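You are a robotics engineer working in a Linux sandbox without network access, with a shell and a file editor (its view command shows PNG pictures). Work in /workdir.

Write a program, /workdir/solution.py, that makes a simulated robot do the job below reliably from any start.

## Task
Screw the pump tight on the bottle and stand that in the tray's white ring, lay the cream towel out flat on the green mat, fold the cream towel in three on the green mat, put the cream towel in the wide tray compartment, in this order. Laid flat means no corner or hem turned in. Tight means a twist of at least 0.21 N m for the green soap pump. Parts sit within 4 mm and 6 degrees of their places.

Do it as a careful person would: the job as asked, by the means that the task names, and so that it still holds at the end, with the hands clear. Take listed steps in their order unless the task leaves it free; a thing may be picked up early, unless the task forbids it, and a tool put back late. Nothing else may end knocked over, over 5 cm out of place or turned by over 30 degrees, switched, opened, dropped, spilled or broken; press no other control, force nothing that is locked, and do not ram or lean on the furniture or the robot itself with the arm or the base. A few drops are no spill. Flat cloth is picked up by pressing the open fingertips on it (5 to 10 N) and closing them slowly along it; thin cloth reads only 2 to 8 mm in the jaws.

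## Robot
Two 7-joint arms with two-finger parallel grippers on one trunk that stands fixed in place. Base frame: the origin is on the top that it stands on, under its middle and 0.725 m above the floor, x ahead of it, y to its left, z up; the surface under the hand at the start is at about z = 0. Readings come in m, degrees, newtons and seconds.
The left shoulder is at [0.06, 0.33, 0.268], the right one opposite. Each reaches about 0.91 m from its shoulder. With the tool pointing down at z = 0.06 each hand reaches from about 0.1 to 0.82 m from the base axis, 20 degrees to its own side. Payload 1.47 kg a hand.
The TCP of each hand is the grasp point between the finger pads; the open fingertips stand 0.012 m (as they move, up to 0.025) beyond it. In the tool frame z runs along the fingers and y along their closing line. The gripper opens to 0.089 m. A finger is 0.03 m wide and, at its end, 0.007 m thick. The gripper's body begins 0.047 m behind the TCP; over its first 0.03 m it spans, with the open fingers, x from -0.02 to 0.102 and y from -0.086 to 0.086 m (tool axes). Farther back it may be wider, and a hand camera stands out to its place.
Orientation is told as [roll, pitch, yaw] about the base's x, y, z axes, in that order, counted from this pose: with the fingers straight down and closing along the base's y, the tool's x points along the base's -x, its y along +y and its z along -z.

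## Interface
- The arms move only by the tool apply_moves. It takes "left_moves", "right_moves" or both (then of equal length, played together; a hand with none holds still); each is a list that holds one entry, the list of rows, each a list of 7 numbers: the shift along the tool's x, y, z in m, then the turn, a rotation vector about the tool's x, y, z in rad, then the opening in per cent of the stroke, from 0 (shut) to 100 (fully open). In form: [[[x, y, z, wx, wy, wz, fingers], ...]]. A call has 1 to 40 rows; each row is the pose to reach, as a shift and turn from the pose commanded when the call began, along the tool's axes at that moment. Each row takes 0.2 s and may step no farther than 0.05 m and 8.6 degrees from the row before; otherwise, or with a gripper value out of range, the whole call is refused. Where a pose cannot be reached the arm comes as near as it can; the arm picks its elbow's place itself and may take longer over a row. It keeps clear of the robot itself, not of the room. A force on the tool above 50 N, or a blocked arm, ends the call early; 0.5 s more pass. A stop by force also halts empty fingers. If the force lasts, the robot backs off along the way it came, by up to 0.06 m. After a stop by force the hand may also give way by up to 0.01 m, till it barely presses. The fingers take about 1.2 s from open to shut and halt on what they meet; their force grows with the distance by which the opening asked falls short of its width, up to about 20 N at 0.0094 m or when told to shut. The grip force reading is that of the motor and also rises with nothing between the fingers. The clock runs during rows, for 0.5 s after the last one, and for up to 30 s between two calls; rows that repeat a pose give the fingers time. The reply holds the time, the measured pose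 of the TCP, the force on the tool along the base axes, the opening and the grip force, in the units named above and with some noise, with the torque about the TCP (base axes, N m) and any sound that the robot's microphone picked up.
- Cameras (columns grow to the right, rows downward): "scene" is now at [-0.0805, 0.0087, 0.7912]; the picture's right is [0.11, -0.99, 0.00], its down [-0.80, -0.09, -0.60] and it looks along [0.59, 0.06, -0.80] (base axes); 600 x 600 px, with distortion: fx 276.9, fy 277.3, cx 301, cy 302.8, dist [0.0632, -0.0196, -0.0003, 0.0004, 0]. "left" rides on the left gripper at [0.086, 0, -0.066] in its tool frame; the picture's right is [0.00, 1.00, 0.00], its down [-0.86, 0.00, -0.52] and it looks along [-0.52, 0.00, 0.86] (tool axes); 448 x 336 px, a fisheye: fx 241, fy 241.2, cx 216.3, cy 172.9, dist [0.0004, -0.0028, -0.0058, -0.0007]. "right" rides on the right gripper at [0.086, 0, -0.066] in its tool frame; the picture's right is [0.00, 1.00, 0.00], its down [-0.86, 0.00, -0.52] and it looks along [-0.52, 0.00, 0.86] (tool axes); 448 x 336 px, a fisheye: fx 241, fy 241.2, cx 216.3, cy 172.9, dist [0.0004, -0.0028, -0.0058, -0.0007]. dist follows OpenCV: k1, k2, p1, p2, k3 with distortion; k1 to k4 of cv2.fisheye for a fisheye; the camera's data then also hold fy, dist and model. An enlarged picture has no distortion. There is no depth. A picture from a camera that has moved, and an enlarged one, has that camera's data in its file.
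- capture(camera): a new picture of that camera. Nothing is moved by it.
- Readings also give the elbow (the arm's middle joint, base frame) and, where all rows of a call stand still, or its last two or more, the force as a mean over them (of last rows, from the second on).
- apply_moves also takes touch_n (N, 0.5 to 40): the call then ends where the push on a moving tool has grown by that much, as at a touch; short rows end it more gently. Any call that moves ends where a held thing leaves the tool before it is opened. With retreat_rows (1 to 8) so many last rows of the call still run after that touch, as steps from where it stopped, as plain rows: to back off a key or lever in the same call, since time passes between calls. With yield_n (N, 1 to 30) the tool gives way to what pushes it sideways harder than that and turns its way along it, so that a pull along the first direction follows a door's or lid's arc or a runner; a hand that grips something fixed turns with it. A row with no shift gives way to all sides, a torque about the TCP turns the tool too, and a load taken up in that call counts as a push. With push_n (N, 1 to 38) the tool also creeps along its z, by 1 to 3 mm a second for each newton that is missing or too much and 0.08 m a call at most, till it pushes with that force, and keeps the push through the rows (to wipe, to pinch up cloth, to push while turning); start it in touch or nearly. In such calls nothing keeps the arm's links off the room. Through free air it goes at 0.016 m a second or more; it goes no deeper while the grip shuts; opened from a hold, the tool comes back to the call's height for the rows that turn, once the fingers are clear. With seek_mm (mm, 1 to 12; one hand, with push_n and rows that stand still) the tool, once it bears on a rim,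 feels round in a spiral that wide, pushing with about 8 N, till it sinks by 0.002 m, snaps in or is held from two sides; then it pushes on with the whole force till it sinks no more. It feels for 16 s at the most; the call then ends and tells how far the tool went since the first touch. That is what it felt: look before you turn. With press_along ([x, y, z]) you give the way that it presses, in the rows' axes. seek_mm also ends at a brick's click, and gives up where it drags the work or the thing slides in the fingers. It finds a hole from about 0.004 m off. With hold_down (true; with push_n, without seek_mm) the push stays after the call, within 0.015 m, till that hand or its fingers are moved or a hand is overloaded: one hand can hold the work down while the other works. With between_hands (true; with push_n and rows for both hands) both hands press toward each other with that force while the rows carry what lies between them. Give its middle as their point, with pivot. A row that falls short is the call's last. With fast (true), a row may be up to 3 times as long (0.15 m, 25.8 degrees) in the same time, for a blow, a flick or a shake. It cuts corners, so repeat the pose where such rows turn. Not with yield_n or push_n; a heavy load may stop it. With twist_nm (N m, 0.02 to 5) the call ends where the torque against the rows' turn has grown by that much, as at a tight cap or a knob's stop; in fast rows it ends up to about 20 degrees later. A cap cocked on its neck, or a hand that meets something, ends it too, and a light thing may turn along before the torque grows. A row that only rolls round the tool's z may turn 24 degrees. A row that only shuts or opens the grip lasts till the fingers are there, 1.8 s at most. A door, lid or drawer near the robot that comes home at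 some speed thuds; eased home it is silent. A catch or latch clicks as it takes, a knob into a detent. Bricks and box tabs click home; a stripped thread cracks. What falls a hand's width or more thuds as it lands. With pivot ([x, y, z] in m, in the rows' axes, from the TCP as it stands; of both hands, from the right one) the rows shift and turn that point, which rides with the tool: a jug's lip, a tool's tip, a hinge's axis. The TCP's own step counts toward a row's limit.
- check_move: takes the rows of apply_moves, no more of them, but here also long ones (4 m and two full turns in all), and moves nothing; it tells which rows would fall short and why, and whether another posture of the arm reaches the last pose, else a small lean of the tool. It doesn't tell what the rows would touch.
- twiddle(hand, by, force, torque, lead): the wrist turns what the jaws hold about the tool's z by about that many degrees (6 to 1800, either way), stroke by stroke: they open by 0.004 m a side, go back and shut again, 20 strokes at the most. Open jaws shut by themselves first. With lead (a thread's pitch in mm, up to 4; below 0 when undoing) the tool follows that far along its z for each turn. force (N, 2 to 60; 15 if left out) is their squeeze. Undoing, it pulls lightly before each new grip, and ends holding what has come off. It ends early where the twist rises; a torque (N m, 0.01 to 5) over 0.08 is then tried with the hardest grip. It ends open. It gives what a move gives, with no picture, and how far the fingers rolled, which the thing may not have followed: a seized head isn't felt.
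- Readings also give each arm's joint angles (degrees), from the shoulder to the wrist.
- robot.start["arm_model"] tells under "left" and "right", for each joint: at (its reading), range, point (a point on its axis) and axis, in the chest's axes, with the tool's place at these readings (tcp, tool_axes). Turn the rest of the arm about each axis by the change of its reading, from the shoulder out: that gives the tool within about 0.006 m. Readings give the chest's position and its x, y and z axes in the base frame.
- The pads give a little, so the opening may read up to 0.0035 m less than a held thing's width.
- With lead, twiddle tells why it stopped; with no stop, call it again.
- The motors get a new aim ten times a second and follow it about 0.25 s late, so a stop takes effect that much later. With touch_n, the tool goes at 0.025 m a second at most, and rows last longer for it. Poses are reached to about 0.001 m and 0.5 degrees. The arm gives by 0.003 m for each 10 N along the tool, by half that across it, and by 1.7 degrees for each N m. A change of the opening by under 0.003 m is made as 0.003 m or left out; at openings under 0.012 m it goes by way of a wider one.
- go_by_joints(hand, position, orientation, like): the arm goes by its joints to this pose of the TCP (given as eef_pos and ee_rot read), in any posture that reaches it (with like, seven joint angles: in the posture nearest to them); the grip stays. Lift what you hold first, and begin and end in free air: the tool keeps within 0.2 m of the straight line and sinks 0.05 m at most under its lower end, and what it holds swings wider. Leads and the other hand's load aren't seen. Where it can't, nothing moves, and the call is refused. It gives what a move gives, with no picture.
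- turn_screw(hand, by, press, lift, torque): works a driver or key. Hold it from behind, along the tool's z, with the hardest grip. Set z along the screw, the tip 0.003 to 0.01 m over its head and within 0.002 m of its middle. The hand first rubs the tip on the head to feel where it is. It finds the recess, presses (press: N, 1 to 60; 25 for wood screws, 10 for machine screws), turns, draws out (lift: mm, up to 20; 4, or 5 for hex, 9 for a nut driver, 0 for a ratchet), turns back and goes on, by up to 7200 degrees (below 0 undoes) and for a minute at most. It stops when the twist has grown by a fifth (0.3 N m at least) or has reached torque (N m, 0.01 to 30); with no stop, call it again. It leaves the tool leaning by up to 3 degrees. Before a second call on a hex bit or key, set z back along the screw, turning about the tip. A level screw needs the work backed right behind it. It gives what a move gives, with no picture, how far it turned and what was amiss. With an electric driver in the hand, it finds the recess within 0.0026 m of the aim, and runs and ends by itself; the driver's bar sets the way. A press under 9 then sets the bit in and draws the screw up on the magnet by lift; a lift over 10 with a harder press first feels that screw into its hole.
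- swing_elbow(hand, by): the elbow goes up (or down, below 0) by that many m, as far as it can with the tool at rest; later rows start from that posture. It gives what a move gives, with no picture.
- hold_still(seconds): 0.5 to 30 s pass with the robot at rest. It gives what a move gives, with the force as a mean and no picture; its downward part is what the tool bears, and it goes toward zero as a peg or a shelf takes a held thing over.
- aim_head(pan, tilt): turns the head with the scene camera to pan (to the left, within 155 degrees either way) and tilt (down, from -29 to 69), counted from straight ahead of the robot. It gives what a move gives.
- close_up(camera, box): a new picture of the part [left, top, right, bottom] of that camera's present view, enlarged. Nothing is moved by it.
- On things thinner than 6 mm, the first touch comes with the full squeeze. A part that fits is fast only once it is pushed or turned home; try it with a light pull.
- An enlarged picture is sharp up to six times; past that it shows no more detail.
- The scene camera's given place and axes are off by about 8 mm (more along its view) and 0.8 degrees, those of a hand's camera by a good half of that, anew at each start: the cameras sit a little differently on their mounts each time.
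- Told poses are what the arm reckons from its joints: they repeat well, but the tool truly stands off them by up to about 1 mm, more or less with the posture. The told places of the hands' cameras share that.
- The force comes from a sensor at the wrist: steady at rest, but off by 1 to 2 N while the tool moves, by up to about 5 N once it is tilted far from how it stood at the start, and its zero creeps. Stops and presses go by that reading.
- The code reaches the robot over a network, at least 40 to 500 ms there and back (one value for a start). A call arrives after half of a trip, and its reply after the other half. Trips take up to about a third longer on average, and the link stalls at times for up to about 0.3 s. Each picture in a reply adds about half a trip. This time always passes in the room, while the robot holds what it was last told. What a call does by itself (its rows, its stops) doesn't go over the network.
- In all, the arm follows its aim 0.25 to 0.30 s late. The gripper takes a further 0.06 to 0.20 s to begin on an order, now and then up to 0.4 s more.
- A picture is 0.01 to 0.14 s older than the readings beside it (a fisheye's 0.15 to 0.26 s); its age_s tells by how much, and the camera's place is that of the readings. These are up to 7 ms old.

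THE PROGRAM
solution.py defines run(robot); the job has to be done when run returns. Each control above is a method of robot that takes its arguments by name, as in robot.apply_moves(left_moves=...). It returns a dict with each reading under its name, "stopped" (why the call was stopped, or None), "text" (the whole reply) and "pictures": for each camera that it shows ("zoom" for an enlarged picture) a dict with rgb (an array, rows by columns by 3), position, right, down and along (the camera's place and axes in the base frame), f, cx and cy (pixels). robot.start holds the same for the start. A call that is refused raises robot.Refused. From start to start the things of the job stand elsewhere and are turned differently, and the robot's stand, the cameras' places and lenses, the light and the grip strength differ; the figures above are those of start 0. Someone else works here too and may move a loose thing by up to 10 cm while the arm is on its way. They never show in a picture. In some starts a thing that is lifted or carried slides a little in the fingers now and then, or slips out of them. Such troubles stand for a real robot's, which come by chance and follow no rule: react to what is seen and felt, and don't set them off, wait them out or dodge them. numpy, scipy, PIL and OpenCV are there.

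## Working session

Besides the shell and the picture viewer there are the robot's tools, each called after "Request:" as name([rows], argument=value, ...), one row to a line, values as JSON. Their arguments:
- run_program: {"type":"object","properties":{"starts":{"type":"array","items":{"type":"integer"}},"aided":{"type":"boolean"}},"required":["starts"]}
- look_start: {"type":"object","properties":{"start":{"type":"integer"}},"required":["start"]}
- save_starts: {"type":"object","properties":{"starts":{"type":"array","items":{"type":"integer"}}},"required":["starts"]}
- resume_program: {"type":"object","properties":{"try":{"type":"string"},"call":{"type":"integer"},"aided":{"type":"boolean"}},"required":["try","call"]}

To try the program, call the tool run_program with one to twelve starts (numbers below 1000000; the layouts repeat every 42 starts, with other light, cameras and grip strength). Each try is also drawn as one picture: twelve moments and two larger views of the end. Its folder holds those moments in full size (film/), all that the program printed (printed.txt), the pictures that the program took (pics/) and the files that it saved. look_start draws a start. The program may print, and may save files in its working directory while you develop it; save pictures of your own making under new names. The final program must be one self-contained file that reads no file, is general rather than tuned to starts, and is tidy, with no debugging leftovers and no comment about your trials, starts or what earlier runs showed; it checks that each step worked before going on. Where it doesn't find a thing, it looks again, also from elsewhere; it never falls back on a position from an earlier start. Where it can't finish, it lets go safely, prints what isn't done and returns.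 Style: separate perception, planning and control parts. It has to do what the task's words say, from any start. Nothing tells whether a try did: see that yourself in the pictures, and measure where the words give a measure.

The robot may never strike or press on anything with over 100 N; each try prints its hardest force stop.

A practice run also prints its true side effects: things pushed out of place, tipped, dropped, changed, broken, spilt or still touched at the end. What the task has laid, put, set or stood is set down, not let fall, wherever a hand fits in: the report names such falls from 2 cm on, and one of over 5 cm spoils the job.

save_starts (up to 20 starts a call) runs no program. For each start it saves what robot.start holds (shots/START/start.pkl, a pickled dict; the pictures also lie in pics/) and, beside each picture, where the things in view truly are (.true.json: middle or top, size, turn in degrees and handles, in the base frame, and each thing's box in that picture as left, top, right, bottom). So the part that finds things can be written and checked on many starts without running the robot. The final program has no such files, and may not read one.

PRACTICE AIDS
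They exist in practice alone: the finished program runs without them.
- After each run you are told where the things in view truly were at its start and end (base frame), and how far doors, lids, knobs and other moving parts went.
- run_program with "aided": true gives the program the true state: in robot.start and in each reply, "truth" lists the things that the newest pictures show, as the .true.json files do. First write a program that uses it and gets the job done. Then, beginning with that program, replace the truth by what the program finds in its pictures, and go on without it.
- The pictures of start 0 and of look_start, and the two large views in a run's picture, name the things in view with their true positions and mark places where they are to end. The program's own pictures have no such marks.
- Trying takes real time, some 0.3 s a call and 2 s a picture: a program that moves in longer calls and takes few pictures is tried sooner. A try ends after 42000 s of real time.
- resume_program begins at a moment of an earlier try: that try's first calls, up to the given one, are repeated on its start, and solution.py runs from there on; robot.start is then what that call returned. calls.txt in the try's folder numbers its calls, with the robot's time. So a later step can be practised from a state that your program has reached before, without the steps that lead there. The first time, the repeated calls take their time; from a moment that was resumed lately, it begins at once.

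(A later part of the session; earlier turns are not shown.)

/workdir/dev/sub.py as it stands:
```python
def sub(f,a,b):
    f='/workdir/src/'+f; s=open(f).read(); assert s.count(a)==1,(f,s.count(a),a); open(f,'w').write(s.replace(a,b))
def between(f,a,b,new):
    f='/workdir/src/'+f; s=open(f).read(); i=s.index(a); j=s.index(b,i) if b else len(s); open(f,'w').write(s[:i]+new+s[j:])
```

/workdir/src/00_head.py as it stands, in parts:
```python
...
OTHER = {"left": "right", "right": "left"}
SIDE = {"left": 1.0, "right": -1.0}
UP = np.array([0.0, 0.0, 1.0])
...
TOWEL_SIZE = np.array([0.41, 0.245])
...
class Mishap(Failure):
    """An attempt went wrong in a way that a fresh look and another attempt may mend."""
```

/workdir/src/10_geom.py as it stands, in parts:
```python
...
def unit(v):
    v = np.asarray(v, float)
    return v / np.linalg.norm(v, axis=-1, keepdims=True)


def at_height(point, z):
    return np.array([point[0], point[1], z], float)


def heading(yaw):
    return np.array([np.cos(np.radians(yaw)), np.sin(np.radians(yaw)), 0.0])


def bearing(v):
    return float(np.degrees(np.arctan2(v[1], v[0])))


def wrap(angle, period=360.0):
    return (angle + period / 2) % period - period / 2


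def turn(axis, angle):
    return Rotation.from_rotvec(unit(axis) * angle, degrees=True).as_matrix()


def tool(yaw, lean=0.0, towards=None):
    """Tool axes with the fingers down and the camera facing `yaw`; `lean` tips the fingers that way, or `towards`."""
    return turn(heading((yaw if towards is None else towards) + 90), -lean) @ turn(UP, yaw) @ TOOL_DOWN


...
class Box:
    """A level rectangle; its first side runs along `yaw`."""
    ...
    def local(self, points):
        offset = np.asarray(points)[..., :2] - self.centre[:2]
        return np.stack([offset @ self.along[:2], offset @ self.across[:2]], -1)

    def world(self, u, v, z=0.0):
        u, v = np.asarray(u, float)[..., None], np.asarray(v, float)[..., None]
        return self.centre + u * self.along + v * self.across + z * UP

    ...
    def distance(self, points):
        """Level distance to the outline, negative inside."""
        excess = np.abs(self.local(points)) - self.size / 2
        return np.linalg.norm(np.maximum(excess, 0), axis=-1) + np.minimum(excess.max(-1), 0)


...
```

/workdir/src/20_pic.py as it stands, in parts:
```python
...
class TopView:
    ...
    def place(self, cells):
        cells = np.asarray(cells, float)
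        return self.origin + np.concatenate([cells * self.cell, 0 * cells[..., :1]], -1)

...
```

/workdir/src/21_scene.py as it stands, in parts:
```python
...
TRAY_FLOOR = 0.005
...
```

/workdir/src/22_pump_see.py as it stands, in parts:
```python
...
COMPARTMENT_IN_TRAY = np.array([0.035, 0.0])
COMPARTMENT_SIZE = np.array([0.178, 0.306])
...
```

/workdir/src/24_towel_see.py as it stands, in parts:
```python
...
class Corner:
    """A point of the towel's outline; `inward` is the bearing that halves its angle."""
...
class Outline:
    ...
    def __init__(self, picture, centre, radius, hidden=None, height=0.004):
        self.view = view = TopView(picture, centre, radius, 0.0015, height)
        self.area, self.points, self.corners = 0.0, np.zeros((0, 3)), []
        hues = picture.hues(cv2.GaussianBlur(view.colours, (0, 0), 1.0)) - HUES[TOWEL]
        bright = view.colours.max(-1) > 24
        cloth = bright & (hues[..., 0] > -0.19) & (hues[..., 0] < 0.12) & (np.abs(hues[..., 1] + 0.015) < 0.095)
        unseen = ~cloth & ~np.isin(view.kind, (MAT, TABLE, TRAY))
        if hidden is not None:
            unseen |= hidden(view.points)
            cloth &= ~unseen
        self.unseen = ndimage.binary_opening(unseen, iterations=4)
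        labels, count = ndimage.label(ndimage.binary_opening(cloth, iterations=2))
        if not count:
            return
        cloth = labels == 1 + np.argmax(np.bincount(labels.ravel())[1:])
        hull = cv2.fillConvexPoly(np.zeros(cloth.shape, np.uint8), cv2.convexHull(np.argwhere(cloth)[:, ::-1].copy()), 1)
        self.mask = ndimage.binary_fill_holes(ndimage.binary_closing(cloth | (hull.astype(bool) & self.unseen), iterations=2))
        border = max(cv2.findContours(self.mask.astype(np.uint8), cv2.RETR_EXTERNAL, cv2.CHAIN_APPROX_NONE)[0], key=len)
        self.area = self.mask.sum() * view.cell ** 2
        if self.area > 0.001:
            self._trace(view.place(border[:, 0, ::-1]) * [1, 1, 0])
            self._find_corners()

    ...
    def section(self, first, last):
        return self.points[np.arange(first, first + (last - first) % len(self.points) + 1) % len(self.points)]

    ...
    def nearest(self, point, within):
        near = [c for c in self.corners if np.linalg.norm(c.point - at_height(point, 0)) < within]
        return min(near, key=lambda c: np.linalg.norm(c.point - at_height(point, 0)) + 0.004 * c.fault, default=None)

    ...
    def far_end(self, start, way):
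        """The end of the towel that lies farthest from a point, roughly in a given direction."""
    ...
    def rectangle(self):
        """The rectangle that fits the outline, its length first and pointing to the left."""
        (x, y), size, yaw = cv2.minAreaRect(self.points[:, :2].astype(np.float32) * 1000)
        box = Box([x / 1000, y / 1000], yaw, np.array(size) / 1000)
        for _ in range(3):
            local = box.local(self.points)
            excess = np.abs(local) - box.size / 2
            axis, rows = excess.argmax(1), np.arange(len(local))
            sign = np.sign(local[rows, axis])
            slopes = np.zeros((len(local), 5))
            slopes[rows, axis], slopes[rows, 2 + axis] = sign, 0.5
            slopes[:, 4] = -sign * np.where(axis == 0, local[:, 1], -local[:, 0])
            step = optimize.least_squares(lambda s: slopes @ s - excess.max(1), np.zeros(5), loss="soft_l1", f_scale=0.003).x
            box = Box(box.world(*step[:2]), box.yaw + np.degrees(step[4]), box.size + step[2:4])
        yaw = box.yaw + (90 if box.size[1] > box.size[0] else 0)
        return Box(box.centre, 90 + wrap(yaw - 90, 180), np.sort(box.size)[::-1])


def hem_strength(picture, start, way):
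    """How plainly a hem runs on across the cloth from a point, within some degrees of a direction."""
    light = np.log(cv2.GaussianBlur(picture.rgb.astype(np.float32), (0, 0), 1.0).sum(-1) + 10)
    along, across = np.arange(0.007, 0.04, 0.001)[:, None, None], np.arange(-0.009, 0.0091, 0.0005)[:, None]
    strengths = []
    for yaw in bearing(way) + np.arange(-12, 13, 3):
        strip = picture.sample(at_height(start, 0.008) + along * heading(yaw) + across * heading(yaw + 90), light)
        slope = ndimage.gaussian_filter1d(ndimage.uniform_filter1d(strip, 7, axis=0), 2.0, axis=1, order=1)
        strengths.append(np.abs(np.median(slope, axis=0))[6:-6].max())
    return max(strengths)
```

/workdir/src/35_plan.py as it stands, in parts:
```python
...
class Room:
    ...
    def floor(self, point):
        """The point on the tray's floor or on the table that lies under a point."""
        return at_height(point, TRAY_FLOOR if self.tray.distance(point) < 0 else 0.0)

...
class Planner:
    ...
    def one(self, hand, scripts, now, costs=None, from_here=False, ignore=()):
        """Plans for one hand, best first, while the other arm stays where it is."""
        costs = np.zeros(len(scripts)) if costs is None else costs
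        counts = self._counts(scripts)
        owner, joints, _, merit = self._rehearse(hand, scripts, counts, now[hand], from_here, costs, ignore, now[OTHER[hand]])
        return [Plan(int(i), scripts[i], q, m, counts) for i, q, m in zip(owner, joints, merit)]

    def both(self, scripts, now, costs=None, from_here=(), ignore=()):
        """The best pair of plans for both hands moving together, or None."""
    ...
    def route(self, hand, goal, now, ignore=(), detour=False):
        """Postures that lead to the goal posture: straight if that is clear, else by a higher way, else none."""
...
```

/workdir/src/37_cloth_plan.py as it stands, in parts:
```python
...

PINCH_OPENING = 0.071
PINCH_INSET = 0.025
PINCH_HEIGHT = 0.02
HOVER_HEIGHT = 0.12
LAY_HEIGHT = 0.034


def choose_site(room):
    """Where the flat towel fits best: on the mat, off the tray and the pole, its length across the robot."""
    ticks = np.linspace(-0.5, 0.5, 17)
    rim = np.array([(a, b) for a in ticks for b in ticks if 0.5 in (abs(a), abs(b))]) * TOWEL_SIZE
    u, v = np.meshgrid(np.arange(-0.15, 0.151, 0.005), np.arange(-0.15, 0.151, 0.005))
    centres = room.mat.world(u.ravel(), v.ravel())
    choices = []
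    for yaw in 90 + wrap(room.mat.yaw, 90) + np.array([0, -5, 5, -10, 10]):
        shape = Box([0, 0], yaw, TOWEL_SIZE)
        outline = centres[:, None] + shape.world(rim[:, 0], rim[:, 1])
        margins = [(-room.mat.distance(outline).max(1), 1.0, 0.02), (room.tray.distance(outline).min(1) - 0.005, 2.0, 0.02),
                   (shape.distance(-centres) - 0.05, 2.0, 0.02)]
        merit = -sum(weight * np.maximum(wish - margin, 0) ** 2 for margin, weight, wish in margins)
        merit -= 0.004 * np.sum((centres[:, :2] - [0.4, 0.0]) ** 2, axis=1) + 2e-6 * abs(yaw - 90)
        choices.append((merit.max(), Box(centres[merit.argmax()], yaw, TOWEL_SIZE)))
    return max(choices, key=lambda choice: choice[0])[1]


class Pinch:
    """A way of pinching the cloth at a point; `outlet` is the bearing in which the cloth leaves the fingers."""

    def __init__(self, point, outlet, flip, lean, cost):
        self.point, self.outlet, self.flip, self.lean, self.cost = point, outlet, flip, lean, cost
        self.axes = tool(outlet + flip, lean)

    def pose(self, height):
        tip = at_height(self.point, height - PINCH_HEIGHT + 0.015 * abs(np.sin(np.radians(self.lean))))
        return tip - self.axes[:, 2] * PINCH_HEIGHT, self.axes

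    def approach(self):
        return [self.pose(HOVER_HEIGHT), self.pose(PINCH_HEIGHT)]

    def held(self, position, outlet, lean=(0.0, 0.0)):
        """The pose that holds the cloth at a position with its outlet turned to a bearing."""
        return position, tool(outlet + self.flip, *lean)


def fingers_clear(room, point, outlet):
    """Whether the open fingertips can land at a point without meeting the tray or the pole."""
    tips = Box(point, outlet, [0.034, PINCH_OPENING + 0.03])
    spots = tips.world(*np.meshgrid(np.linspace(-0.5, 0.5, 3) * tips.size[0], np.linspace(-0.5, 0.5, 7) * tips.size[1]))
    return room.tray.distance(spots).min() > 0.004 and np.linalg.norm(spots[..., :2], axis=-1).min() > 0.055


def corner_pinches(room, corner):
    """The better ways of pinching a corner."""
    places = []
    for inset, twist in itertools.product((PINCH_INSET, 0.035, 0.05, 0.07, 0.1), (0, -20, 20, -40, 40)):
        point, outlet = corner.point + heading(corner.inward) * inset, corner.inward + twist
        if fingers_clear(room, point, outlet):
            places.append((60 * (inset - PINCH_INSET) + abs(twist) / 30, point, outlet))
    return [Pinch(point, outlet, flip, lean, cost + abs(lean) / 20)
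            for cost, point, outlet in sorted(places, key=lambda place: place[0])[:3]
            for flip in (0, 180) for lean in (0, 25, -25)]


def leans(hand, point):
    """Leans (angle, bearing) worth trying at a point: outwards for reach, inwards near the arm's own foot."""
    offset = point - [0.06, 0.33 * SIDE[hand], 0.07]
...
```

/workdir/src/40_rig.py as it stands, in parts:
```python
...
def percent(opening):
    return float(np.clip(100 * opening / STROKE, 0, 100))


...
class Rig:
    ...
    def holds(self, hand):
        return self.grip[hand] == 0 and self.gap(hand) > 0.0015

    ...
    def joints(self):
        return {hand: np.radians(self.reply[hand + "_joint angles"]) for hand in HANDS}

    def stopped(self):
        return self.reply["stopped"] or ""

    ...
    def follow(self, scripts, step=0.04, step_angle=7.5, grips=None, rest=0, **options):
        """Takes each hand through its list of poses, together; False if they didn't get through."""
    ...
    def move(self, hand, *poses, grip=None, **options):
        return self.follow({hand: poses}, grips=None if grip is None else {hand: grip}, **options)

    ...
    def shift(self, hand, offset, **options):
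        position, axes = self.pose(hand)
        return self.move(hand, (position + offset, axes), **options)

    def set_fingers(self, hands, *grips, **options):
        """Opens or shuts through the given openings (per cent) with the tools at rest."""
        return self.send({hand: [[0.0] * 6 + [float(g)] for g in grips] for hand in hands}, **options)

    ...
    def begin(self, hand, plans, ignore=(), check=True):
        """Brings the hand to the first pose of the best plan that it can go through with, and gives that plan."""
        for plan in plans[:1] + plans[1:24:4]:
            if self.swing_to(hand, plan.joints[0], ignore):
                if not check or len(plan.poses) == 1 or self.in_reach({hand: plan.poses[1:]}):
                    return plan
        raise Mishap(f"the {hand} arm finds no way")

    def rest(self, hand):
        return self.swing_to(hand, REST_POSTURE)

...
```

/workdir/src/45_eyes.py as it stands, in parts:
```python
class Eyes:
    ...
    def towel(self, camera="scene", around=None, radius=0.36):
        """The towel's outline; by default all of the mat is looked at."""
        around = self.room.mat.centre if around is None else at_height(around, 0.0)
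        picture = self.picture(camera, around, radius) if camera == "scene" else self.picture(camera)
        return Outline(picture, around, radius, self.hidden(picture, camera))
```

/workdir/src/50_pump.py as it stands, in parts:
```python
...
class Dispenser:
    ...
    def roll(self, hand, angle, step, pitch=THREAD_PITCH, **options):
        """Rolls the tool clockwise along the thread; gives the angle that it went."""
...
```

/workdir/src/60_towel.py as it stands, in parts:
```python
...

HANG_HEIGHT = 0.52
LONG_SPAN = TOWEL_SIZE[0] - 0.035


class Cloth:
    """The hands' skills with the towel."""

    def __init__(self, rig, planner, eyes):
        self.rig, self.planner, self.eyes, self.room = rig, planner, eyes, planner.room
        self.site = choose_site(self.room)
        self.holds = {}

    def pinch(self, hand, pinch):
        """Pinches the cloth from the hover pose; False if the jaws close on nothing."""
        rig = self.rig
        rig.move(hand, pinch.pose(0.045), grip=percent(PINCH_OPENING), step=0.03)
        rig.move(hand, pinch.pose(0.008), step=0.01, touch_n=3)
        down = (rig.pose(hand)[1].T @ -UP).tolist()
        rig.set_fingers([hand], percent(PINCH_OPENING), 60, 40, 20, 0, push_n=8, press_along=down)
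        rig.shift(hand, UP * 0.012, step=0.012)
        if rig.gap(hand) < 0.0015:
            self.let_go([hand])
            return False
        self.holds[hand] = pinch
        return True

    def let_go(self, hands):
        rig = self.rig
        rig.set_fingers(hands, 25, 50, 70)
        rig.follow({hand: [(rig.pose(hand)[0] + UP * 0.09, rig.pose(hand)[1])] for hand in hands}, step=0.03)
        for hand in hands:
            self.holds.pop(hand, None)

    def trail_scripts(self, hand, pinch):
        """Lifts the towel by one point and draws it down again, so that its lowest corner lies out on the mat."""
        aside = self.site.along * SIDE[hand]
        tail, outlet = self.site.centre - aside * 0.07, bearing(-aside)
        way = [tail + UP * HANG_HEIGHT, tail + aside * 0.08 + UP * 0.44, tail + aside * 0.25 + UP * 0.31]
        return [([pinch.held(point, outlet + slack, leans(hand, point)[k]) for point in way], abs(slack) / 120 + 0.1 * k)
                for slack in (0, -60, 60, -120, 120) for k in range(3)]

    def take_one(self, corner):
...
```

View /workdir/v/a.png

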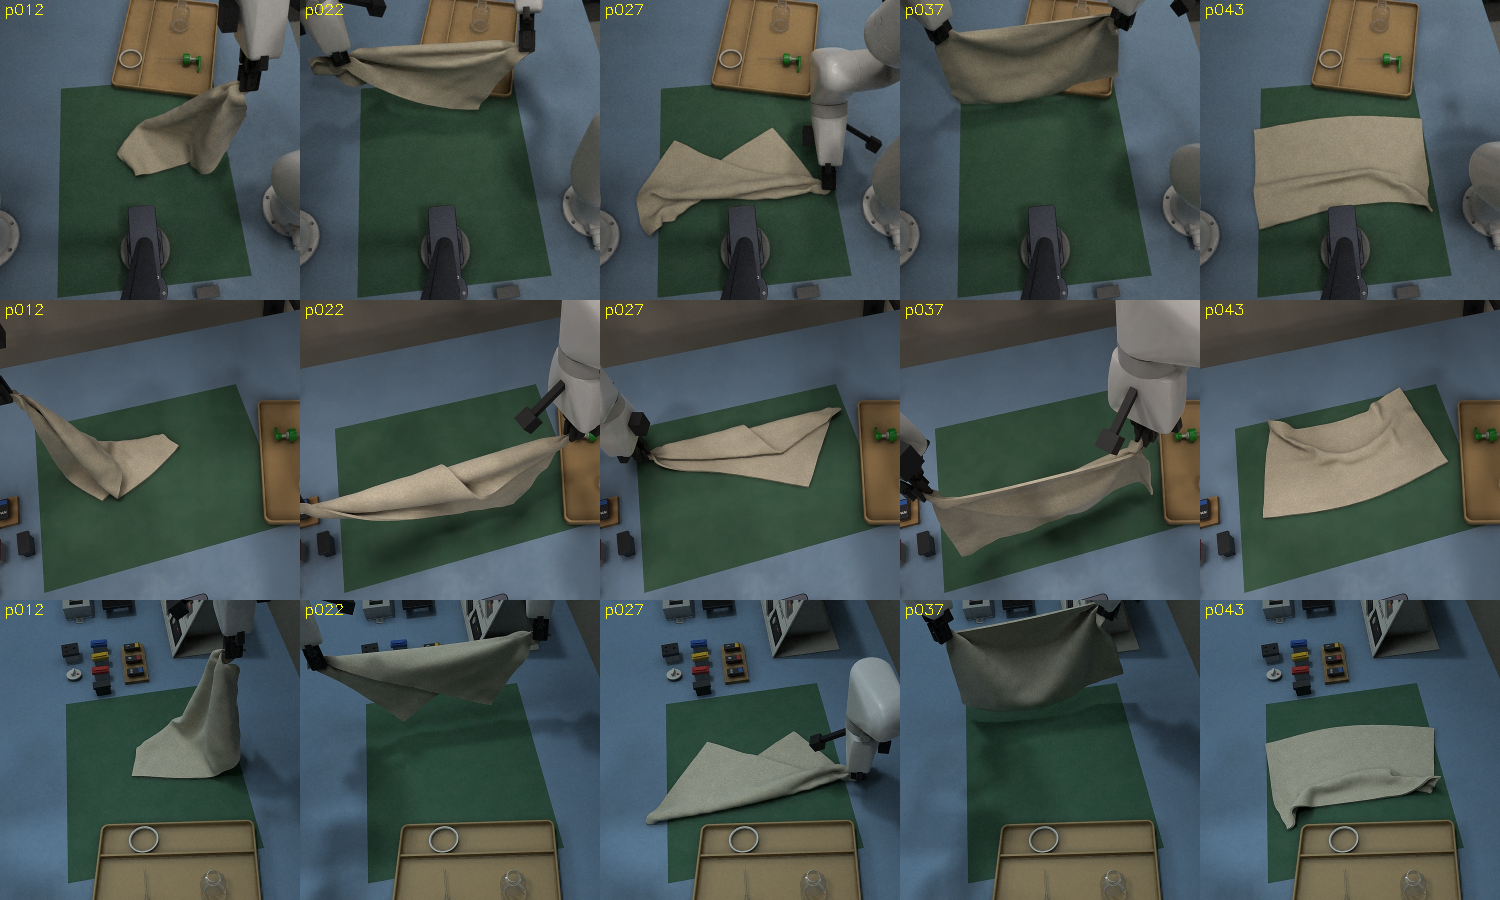

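```bash
cd /workdir; python3 - <<'E'
exec(open('/workdir/dev/sub.py').read())
f='24_towel_see.py'
sub(f,'''def hem_strength(picture''','''    def tips(self, box):
        """The points of the outline that stand out farthest towards a box's corners, in the order of these."""
        tips = []
        for corner in box.corners():
            way = unit(np.sign(box.local(corner)) @ [box.along, box.across])
            index = int(np.argmax(self.points @ way))
            found = self.nearest(self.points[index], 0.008)
            tips.append(Corner(found.point if found else self.points[index], bearing(-way), index=index))
        return tips

    def shortfall(self, box):
        """How far the worst place of a box's outline is from the towel's."""
        rim = np.linspace(box.corners(), np.roll(box.corners(), 1, 0), 12).reshape(-1, 1, 3)
        return np.linalg.norm(rim - self.points, axis=-1).min(1).max()

    def differs(self, later):
        """Whether a later view from the same camera shows the towel elsewhere."""
        changed = (self.mask ^ later.mask) & ~ndimage.binary_dilation(self.unseen | later.unseen, iterations=4)
        return ndimage.binary_erosion(changed, iterations=3).sum() * self.view.cell ** 2 > 3e-4


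def hem_strength(picture''')
s=open('src/24_towel_see.py').read().replace("np.sort(box.size)[::-1])\n\n\n    def tips","np.sort(box.size)[::-1])\n\n    def tips")
s=s.replace("        self.area, self.points, self.corners = 0.0, np.zeros((0, 3)), []\n","        self.area, self.points, self.corners, self.mask = 0.0, np.zeros((0, 3)), [], np.zeros(view.kind.shape, bool)\n")
open('src/24_towel_see.py','w').write(s)
f='37_cloth_plan.py'
between(f,"PINCH_OPENING = ","def choose_site",'''PINCH_HEIGHT = 0.02
FINGER_REACH = 0.025            # of the shut fingers beyond the TCP
HOVER_HEIGHT = 0.12
LAY_HEIGHT = 0.034
HANG_HEIGHT = 0.52
# Ways of pinching a corner: how far in from its tip, the fingers' turn against the line that halves it, their opening.
WIDE_PINCH = (0.025, 0, 0.071)
SMALL_PINCH = (0.02, 0, 0.045)
TIP_PINCH = (0.014, 90, 0.05)


''')
between(f,"class Pinch:",None,'''class Pinch:
    """A way of pinching the cloth at a point; `outlet` is the bearing in which the cloth leaves the fingers."""

    def __init__(self, point, outlet, twist, lean, opening, cost):
        self.point, self.outlet, self.twist, self.lean, self.opening, self.cost = point, outlet, twist, lean, opening, cost
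        self.axes = tool(outlet + twist, lean)

    def pose(self, height):
        tip = at_height(self.point, self.point[2] + height - PINCH_HEIGHT + 0.015 * abs(np.sin(np.radians(self.lean))))
        return tip - self.axes[:, 2] * PINCH_HEIGHT, self.axes

    def approach(self):
        return [self.pose(HOVER_HEIGHT), self.pose(PINCH_HEIGHT)]

    def held(self, position, outlet, lean=(0.0, 0.0)):
        """The pose that holds the cloth at a position with its outlet turned to a bearing."""
        return position, tool(outlet + self.twist, *lean)


class Way:
    """A script that begins with a pinch."""

    def __init__(self, pinch, poses, cost):
        self.pinch, self.poses, self.cost = pinch, pinch.approach() + poses, pinch.cost + cost


def fingers_clear(room, point, yaw, opening):
    """Whether the open fingertips can land at a point without meeting the tray's walls or the pole."""
    tips = Box(point, yaw, [0.034, opening + 0.03])
    spots = tips.world(*np.meshgrid(np.linspace(-0.5, 0.5, 3) * tips.size[0], np.linspace(-0.5, 0.5, 7) * tips.size[1]))
    gaps = room.tray.distance(spots)
    return (gaps.min() > 0.004 or gaps.max() < -0.012) and np.linalg.norm(spots[..., :2], axis=-1).min() > 0.055


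def corner_pinches(room, corner, style, count=2, leaning=(0, 25, -25)):
    """The better ways of pinching a corner."""
    (least, twist, opening), places = style, []
    for more, extra in itertools.product((0.0, 0.01, 0.025, 0.045, 0.075), (0, -20, 20, -45, 45, 90)):
        point = corner.point + heading(corner.inward) * (least + more)
        if fingers_clear(room, point, corner.inward + twist + extra, opening):
            places.append((60 * more + abs(extra) / 30, room.floor(point), twist + extra))
    return [Pinch(point, corner.inward, twist + flip, lean, opening, cost + abs(lean) / 20)
            for cost, point, twist in sorted(places, key=lambda place: place[0])[:count]
            for flip in (0, 180) for lean in leaning]


def leans(hand, point):
    """Leans (angle, bearing) worth trying at a point: outwards for reach, inwards near the arm's own foot."""
    offset = point - [0.06, 0.33 * SIDE[hand], 0.07]
    if np.linalg.norm(offset[:2]) < 0.32 and np.linalg.norm(offset) < 0.45:
        return [(0, 0), (25, 180), (45, 180)]
    if np.linalg.norm(offset) > 0.55:
        return [(0, 0), (25, bearing(offset)), (50, bearing(offset))]
    return [(0, 0)] * 3


def trail_ways(site, hand, pinches):
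    """Lifting the towel by one point and drawing it down again, so that its lowest corner lies out on the mat."""
    aside = site.along * SIDE[hand]
    tail, outlet = site.centre - aside * 0.07, bearing(-aside)
    points = [tail + UP * HANG_HEIGHT, tail + aside * 0.08 + UP * 0.44, tail + aside * 0.25 + UP * 0.31,
              tail + aside * 0.27 + UP * 0.2, tail + aside * 0.27 + UP * 0.06]
    return [Way(pinch, [pinch.pose(0.2)] + [pinch.held(point, outlet + slack, leans(hand, point)[k]) for point in points],
                abs(slack) / 120 + 0.1 * k) for pinch in pinches for slack in (0, -60, 60, -120, 120) for k in range(3)]


def lay_ways(site, hand, pinches, span, drop, sense):
    """Holding the towel up by two points `span` apart and laying it down, drawn along `sense` times x."""
    aside, onward = site.along * SIDE[hand], -site.across * sense
    end = site.centre + aside * span / 2 + onward * (drop / 2 - 0.014)
    start = end - onward * (drop + 0.02)
    outlet = bearing(-aside - onward * (0.9 if drop > 0.22 else 0.3))
    middle = site.centre + aside * 0.15 + UP * (drop + 0.09)
    points = [middle, middle + aside * (span / 2 - 0.15), start + UP * (drop + 0.04), start + onward * 0.07 + UP * (drop - 0.02),
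              end - onward * 0.04 + UP * (LAY_HEIGHT + 0.012), end + UP * LAY_HEIGHT]
    return [Way(pinch, [pinch.pose(0.07)] + [pinch.held(point, outlet + slack, leans(hand, point)[k]) for point in points],
                abs(slack) / 40 + 0.2 * k) for pinch in pinches for slack in (0, -30, 30, -70, 70) for k in range(3)]


def fold_ways(pinches, out, reach):
    """Turning a flap over: its edge lies towards `out`, and the pinched point goes `reach` the other way."""
    ways = []
    for pinch, tip_over in itertools.product(pinches, (70, 50, 30, 0)):
        poses = []
        for angle in (25, 60, 90, 120, 155, 180):
            share, rise = (1 - np.cos(np.radians(angle))) / 2, np.sin(np.radians(angle)) * 0.36 * reach
            axes = turn(np.cross(out, UP), tip_over * angle / 180) @ pinch.axes
            tips = pinch.point - out * reach * share + UP * (rise + 0.004 + angle / 180 * (0.009 + tip_over / 7000))
            poses.append((tips - axes[:, 2] * FINGER_REACH, axes))
        ways.append(Way(pinch, poses + [(poses[-1][0] - axes[:, 2] * 0.05 + UP * 0.03, axes)], (70 - tip_over) / 35))
    return ways


def smoothing_strokes(outline):
    """Lists of strokes (from, by, bearing of the fingers, opening) that draw the outline out to the towel's full size."""
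    tips, choices = outline.tips(outline.rectangle()), []
    for a, b in (tips[:2], tips[2:]):
        full = Box((a.point + b.point) / 2, bearing(b.point - a.point), TOWEL_SIZE)
        bow = np.median(full.local(outline.section(a.index, b.index))[:, 1])
        full = Box(full.world(0, TOWEL_SIZE[1] / 2 + bow / 2), full.yaw, TOWEL_SIZE)
        strokes = [(tip.point + heading(tip.inward) * 0.02, corner - tip.point, tip.inward, 0.015)
                   for tip, corner in zip(outline.tips(full), full.corners()) if (tip.point - corner) @ heading(tip.inward) > 0.006]
        for u, v, normal in [(u, side, side * full.across) for u in (-0.4, 0, 0.4) for side in (1, -1)] + [(s, 0, s * full.along) for s in (1, -1)]:
            offsets = outline.points - full.world(*np.array([u, v]) * TOWEL_SIZE / 2)
            lack = -(offsets[np.abs(np.cross(offsets, normal)[:, 2]) < 0.015] @ normal).max(initial=-0.1)
            if 0.006 < lack < 0.1:
                strokes.append((full.world(*np.array([u, v]) * TOWEL_SIZE / 2) - normal * (lack + 0.016), normal * lack, bearing(normal), 0.06))
        choices.append((np.mean(np.minimum(np.abs(full.distance(outline.points)), 0.01)), strokes))
    return [sorted(strokes, key=lambda stroke: -np.linalg.norm(stroke[1])) for _, strokes in sorted(choices, key=lambda c: c[0])]


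def stroke_ways(room, start, shift, yaw, opening):
    """Pressing on the cloth and drawing it along."""
    ways = []
    for twist, lean in itertools.product(range(0, 360, 30), (0, 25, -25, 45, -45)):
        if all(fingers_clear(room, point, yaw + twist, opening) for point in (start, start + shift)):
            skew = abs(wrap(twist, 180))
            press = Pinch(start, yaw, twist, lean, opening if skew < 20 else 0.015, skew / 60 + abs(lean) / 25)
            ways.append(Way(press, [(press.pose(height)[0] + shift, press.axes) for height in (PINCH_HEIGHT, 0.08)], 0.0))
    return ways


def compartment(tray):
    return Box(tray.world(*COMPARTMENT_IN_TRAY), tray.yaw + 90, COMPARTMENT_SIZE[::-1])


def stow_ways(room, packet, style):
    """Taking the folded towel by one end, carrying it to the tray and drawing it down into the compartment."""
    (inset, twist, opening), place, ways = style, compartment(room.tray), []
    drop = packet.size[0] - inset
    for end, flip, lean in itertools.product((1, -1), (0, 180), (0, 25, -25)):
        point, outlet = packet.world(end * (packet.size[0] / 2 - inset), 0), bearing(-end * packet.along)
        if not fingers_clear(room, point, outlet + twist, opening):
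            continue
        pinch = Pinch(point, outlet, twist + flip, lean, opening, abs(lean) / 20)
        top = packet.world(-end * 0.06, 0, drop + 0.09)
        for sense, tilt in itertools.product((1, -1), (0, 25, -25, 45)):
            onward = place.along * sense
            last = place.centre + onward * (packet.size[0] / 2 - inset) + UP * (TRAY_FLOOR + LAY_HEIGHT + 0.006)
            first = at_height(last - onward * (drop + 0.012), TRAY_FLOOR + drop + 0.035)
            points = [first + UP * 0.05, first, first + onward * 0.06 - UP * 0.05, last - onward * 0.035 + UP * 0.018, last, last + UP * 0.1]
            axes = tool(bearing(-onward) + pinch.twist, tilt, bearing(-onward))
            ways.append(Way(pinch, [pinch.pose(0.05), (top, pinch.axes)] + [(p, axes) for p in points], abs(tilt - 10) / 50))
    return ways


''')
between('60_towel.py',"HANG_HEIGHT",None,'''LONG_SPAN = TOWEL_SIZE[0] - 0.035
DIAGONAL_SPAN = 0.41


class Cloth:
    """The hands' skills with the towel."""

    def __init__(self, rig, eyes):
        self.rig, self.eyes, self.planner, self.room = rig, eyes, rig.planner, rig.planner.room
        self.site = choose_site(self.room)
        self.seen = None

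    def look(self):
        """The towel's outline, seen with the arms out of the way."""
        for hand in HANDS + HANDS[:1]:
            self.rig.rest(hand)
        self.seen = self.eyes.towel()
        if not len(self.seen.points):
            raise Mishap("the towel is not to be seen")
        return self.seen

    def still_there(self):
        if self.seen.differs(self.eyes.towel()):
            raise Mishap("the towel has moved")

    def press(self, hand, pinch):
        """Sets the fingertips on the cloth; gives the way down in the tool's axes."""
        self.rig.carry(hand, pinch.pose(0.055), grip=percent(pinch.opening), step=0.03)
        self.rig.move(hand, pinch.pose(0.008), step=0.004, touch_n=3)
        return (self.rig.pose(hand)[1].T @ -UP).tolist()

    def pinch(self, hand, pinch, push=8):
        """Pinches the cloth from the hover pose."""
        rig, down = self.rig, self.press(hand, pinch)
        rig.set_fingers([hand], *np.linspace(percent(pinch.opening), 0, 5), push_n=push, press_along=down)
        rig.shift(hand, UP * 0.008)
        if not rig.holds(hand):
            raise Mishap("the fingers closed on nothing")

    def let_go(self, hands):
        rig = self.rig
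        rig.set_fingers(hands, 25, 50)
        rig.follow({hand: [(rig.pose(hand)[0] + UP * 0.08, rig.pose(hand)[1])] for hand in hands}, step=0.025)

    def carry(self, scripts, **options):
        """Moves hands that must get through and keep their hold on the cloth."""
        if not self.rig.follow(scripts, **options) or not all(map(self.rig.holds, scripts)):
            raise Mishap(self.rig.stopped() or "the towel was lost or a pose was out of reach")

    def plan_one(self, ways_of, hands=HANDS):
        """The hand that suits best, its plans and the ways that they follow; or None."""
        options = []
        for hand in hands:
            ways = ways_of(hand)
            plans = self.planner.one(hand, [w.poses for w in ways], self.rig.joints(), [w.cost for w in ways]) if ways else []
            options += [(hand, plans, ways)] if plans else []
        return max(options, key=lambda option: option[1][0].merit, default=None)

    def plan_two(self, choices, from_here=()):
        """The best pair of plans, from choices of (ways for both hands, cost), or None."""
        options = []
        for ways, cost in choices:
            plans = all(ways.values()) and self.planner.both({h: [w.poses for w in ways[h]] for h in HANDS}, self.rig.joints(),
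                                                             {h: [w.cost + cost / 2 for w in ways[h]] for h in HANDS}, from_here)
            options += [{h: (plans[h], ways[h][plans[h].index].pinch) for h in HANDS}] if plans else []
        return max(options, key=lambda option: option["left"][0].merit, default=None)

    def take_with_both(self, chosen, hands=HANDS):
        """Brings the hands over their places and pinches."""
        now = self.rig.joints()
        goals = {hand: chosen[hand][0].joints[0] for hand in HANDS}
        for hand in sorted(hands, key=lambda h: not self.planner.route(OTHER[h], goals[OTHER[h]], {**now, h: goals[h]})):
            self.rig.begin(hand, [chosen[hand][0]], check=False)
        if len(hands) > 1:
            self.still_there()
        for hand in hands:
            self.pinch(hand, chosen[hand][1])

    def stretch(self, limit):
        """Draws the hands apart until the cloth is taut; gives the distance between them."""
        rig = self.rig
        (left, left_axes), (right, right_axes) = rig.pose("left"), rig.pose("right")
        more = unit(left - right) * (limit - np.linalg.norm(left - right)) / 2
        rig.follow({"left": [(left + more, left_axes)], "right": [(right - more, right_axes)]}, step=0.004, touch_n=3)
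        return float(np.linalg.norm(rig.pose("left")[0] - rig.pose("right")[0]))

    def lay(self, chosen, span, limit):
        """Lifts the towel with both hands, stretches it and lays it down."""
        self.carry({hand: chosen[hand][0].poses[2:4] for hand in HANDS}, step=0.03)
        wider = self.site.along * (self.stretch(limit) - 0.002 - span) / 2
        way = {hand: [(p + wider * SIDE[hand], r) for p, r in chosen[hand][0].poses[4:]] for hand in HANDS}
        self.carry({hand: way[hand][:2] for hand in HANDS}, step=0.025, rest=5)
        self.carry({hand: way[hand][2:] for hand in HANDS}, step=0.018)
        self.let_go(HANDS)

    def lay_by_hem(self, first, second, style):
        """Lays the towel out by the corners of a long hem that has the cloth to its left; False if the arms can't."""
        pinches = [corner_pinches(self.room, corner, style) for corner in (first, second)]
        choices = [({hand: lay_ways(self.site, hand, pinches[hand != leader], LONG_SPAN, 0.24, sense) for hand in HANDS},
                    0.0 if (leader == "left") == (sense < 0) else 1.5)
                   for leader in HANDS for sense in (1, -1) if SIDE[leader] * (first.point - second.point)[1] > -0.12]
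        chosen = self.plan_two(choices)
        if chosen:
            self.take_with_both(chosen)
            self.lay(chosen, LONG_SPAN, TOWEL_SIZE[0])
        return bool(chosen)

    def lay_by_diagonal(self, corner):
        """Trails the towel from a corner, takes the corner that trails last, and lays it doubled; False if the arms can't."""
        rig, site = self.rig, self.site
        found = self.plan_one(lambda h: trail_ways(site, h, corner_pinches(self.room, corner, WIDE_PINCH)))
        if not found:
            return False
        hand, plans, ways = found
        plan = rig.begin(hand, plans)
        held, other = ways[plan.index].pinch, OTHER[hand]
        self.still_there()
        self.pinch(hand, held)
        self.carry({hand: plan.poses[2:4]}, step=0.03, rest=8)
        self.carry({hand: plan.poses[4:6]}, step=0.02)
        trailed, choices = self.eyes.towel(), []
        if len(trailed.points):
            tail = trailed.far_end(at_height(rig.pose(hand)[0], 0.0), -site.along * SIDE[hand])
            pinches = {hand: [held], other: corner_pinches(self.room, tail, WIDE_PINCH)}
            choices = [({h: lay_ways(site, h, pinches[h], DIAGONAL_SPAN, 0.2, sense) for h in HANDS}, 0.0) for sense in (1, -1)]
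            for way in (way for ways, _ in choices for way in ways[hand]):
                way.poses[:3] = [rig.pose(hand)] * 3
        chosen = self.plan_two(choices, [hand])
        if chosen:
            self.take_with_both(chosen, [other])
            self.lay(chosen, DIAGONAL_SPAN, DIAGONAL_SPAN)
        else:
            self.carry({hand: plan.poses[6:]}, step=0.025)
            self.let_go([hand])
        return True

    def smooth(self, strokes):
        """Makes the longest of the strokes that each hand can make, if they lie apart; False if none."""
        done = {}
        for stroke in strokes:
            if len(done) == 2 or any(np.linalg.norm(stroke[0] - start) < 0.22 for start in done.values()):
                continue
            found = self.plan_one(lambda h: stroke_ways(self.room, *stroke), [h for h in HANDS if h not in done])
            if found:
                hand, plans, ways = found
                plan = self.rig.begin(hand, plans)
                down = self.press(hand, ways[plan.index].pinch)
                self.rig.shift(hand, stroke[1], step=0.006, push_n=4, press_along=down)
                self.rig.move(hand, plan.poses[-1], step=0.025)
                self.rig.rest(hand)
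                done[hand] = stroke[0]
        return bool(done)

    def fold(self, box, end, flap, style):
        """Turns a flap of that length over, from one end of the towel; False if the arms can't."""
        out = box.along * end
        corners = [tip for tip in self.seen.tips(box) if (tip.point - box.centre) @ out > 0]
        crease = box.centre + out * (box.size[0] / 2 - flap)
        ways = [[way for pinch in corner_pinches(self.room, corner, style(corner, out), 3)
                 for way in fold_ways([pinch], out, 2 * (pinch.point - crease) @ out)] for corner in corners]
        chosen = self.plan_two([(dict(zip(HANDS, order)), 0.0) for order in (ways, ways[::-1])])
        if not chosen:
            return False
        self.take_with_both(chosen)
        self.carry({hand: chosen[hand][0].poses[2:-1] for hand in HANDS}, step=0.015, step_angle=5)
        self.rig.set_fingers(HANDS, 20, 35)
        self.rig.follow({hand: chosen[hand][0].poses[-1:] for hand in HANDS}, step=0.012)
        return True

    def stow(self, packet, style):
        """Carries the folded towel into the compartment; False if no arm can."""
        ways = stow_ways(self.room, packet, style)
        found = self.plan_one(lambda hand: ways)
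        if not found:
            return False
        hand = found[0]
        plan = self.rig.begin(hand, found[1])
        self.still_there()
        self.pinch(hand, ways[plan.index].pinch, 10)
        self.carry({hand: plan.poses[2:4]}, step=0.02)
        self.carry({hand: plan.poses[4:5]}, step=0.025, step_angle=6, rest=8)
        self.carry({hand: plan.poses[5:-1]}, step=0.012)
        self.rig.set_fingers([hand], 30, 55)
        self.rig.move(hand, plan.poses[-1], step=0.02)
        return True

    def free_hands(self):
        """Lowers the towel if it is held, and lets go."""
        rig = self.rig
        holding = [hand for hand in HANDS if rig.holds(hand)]
        if holding:
            rig.follow({hand: [(at_height(rig.pose(hand)[0], 0.07), rig.pose(hand)[1])] for hand in holding}, step=0.025)
        low = [hand for hand in HANDS if rig.pose(hand)[0][2] < 0.3]
        if low:
            self.let_go(low)


''')
E
python3 - <<'E'
import re
s=open('/workdir/src/60_towel.py').read(); print(s[:200])
E
```

```text
# ---------------------------------------------------------------- the job: the towel

LONG_SPAN = TOWEL_SIZE[0] - 0.035
DIAGONAL_SPAN = 0.41


class Cloth:
    """The hands' skills with the towel."""
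```

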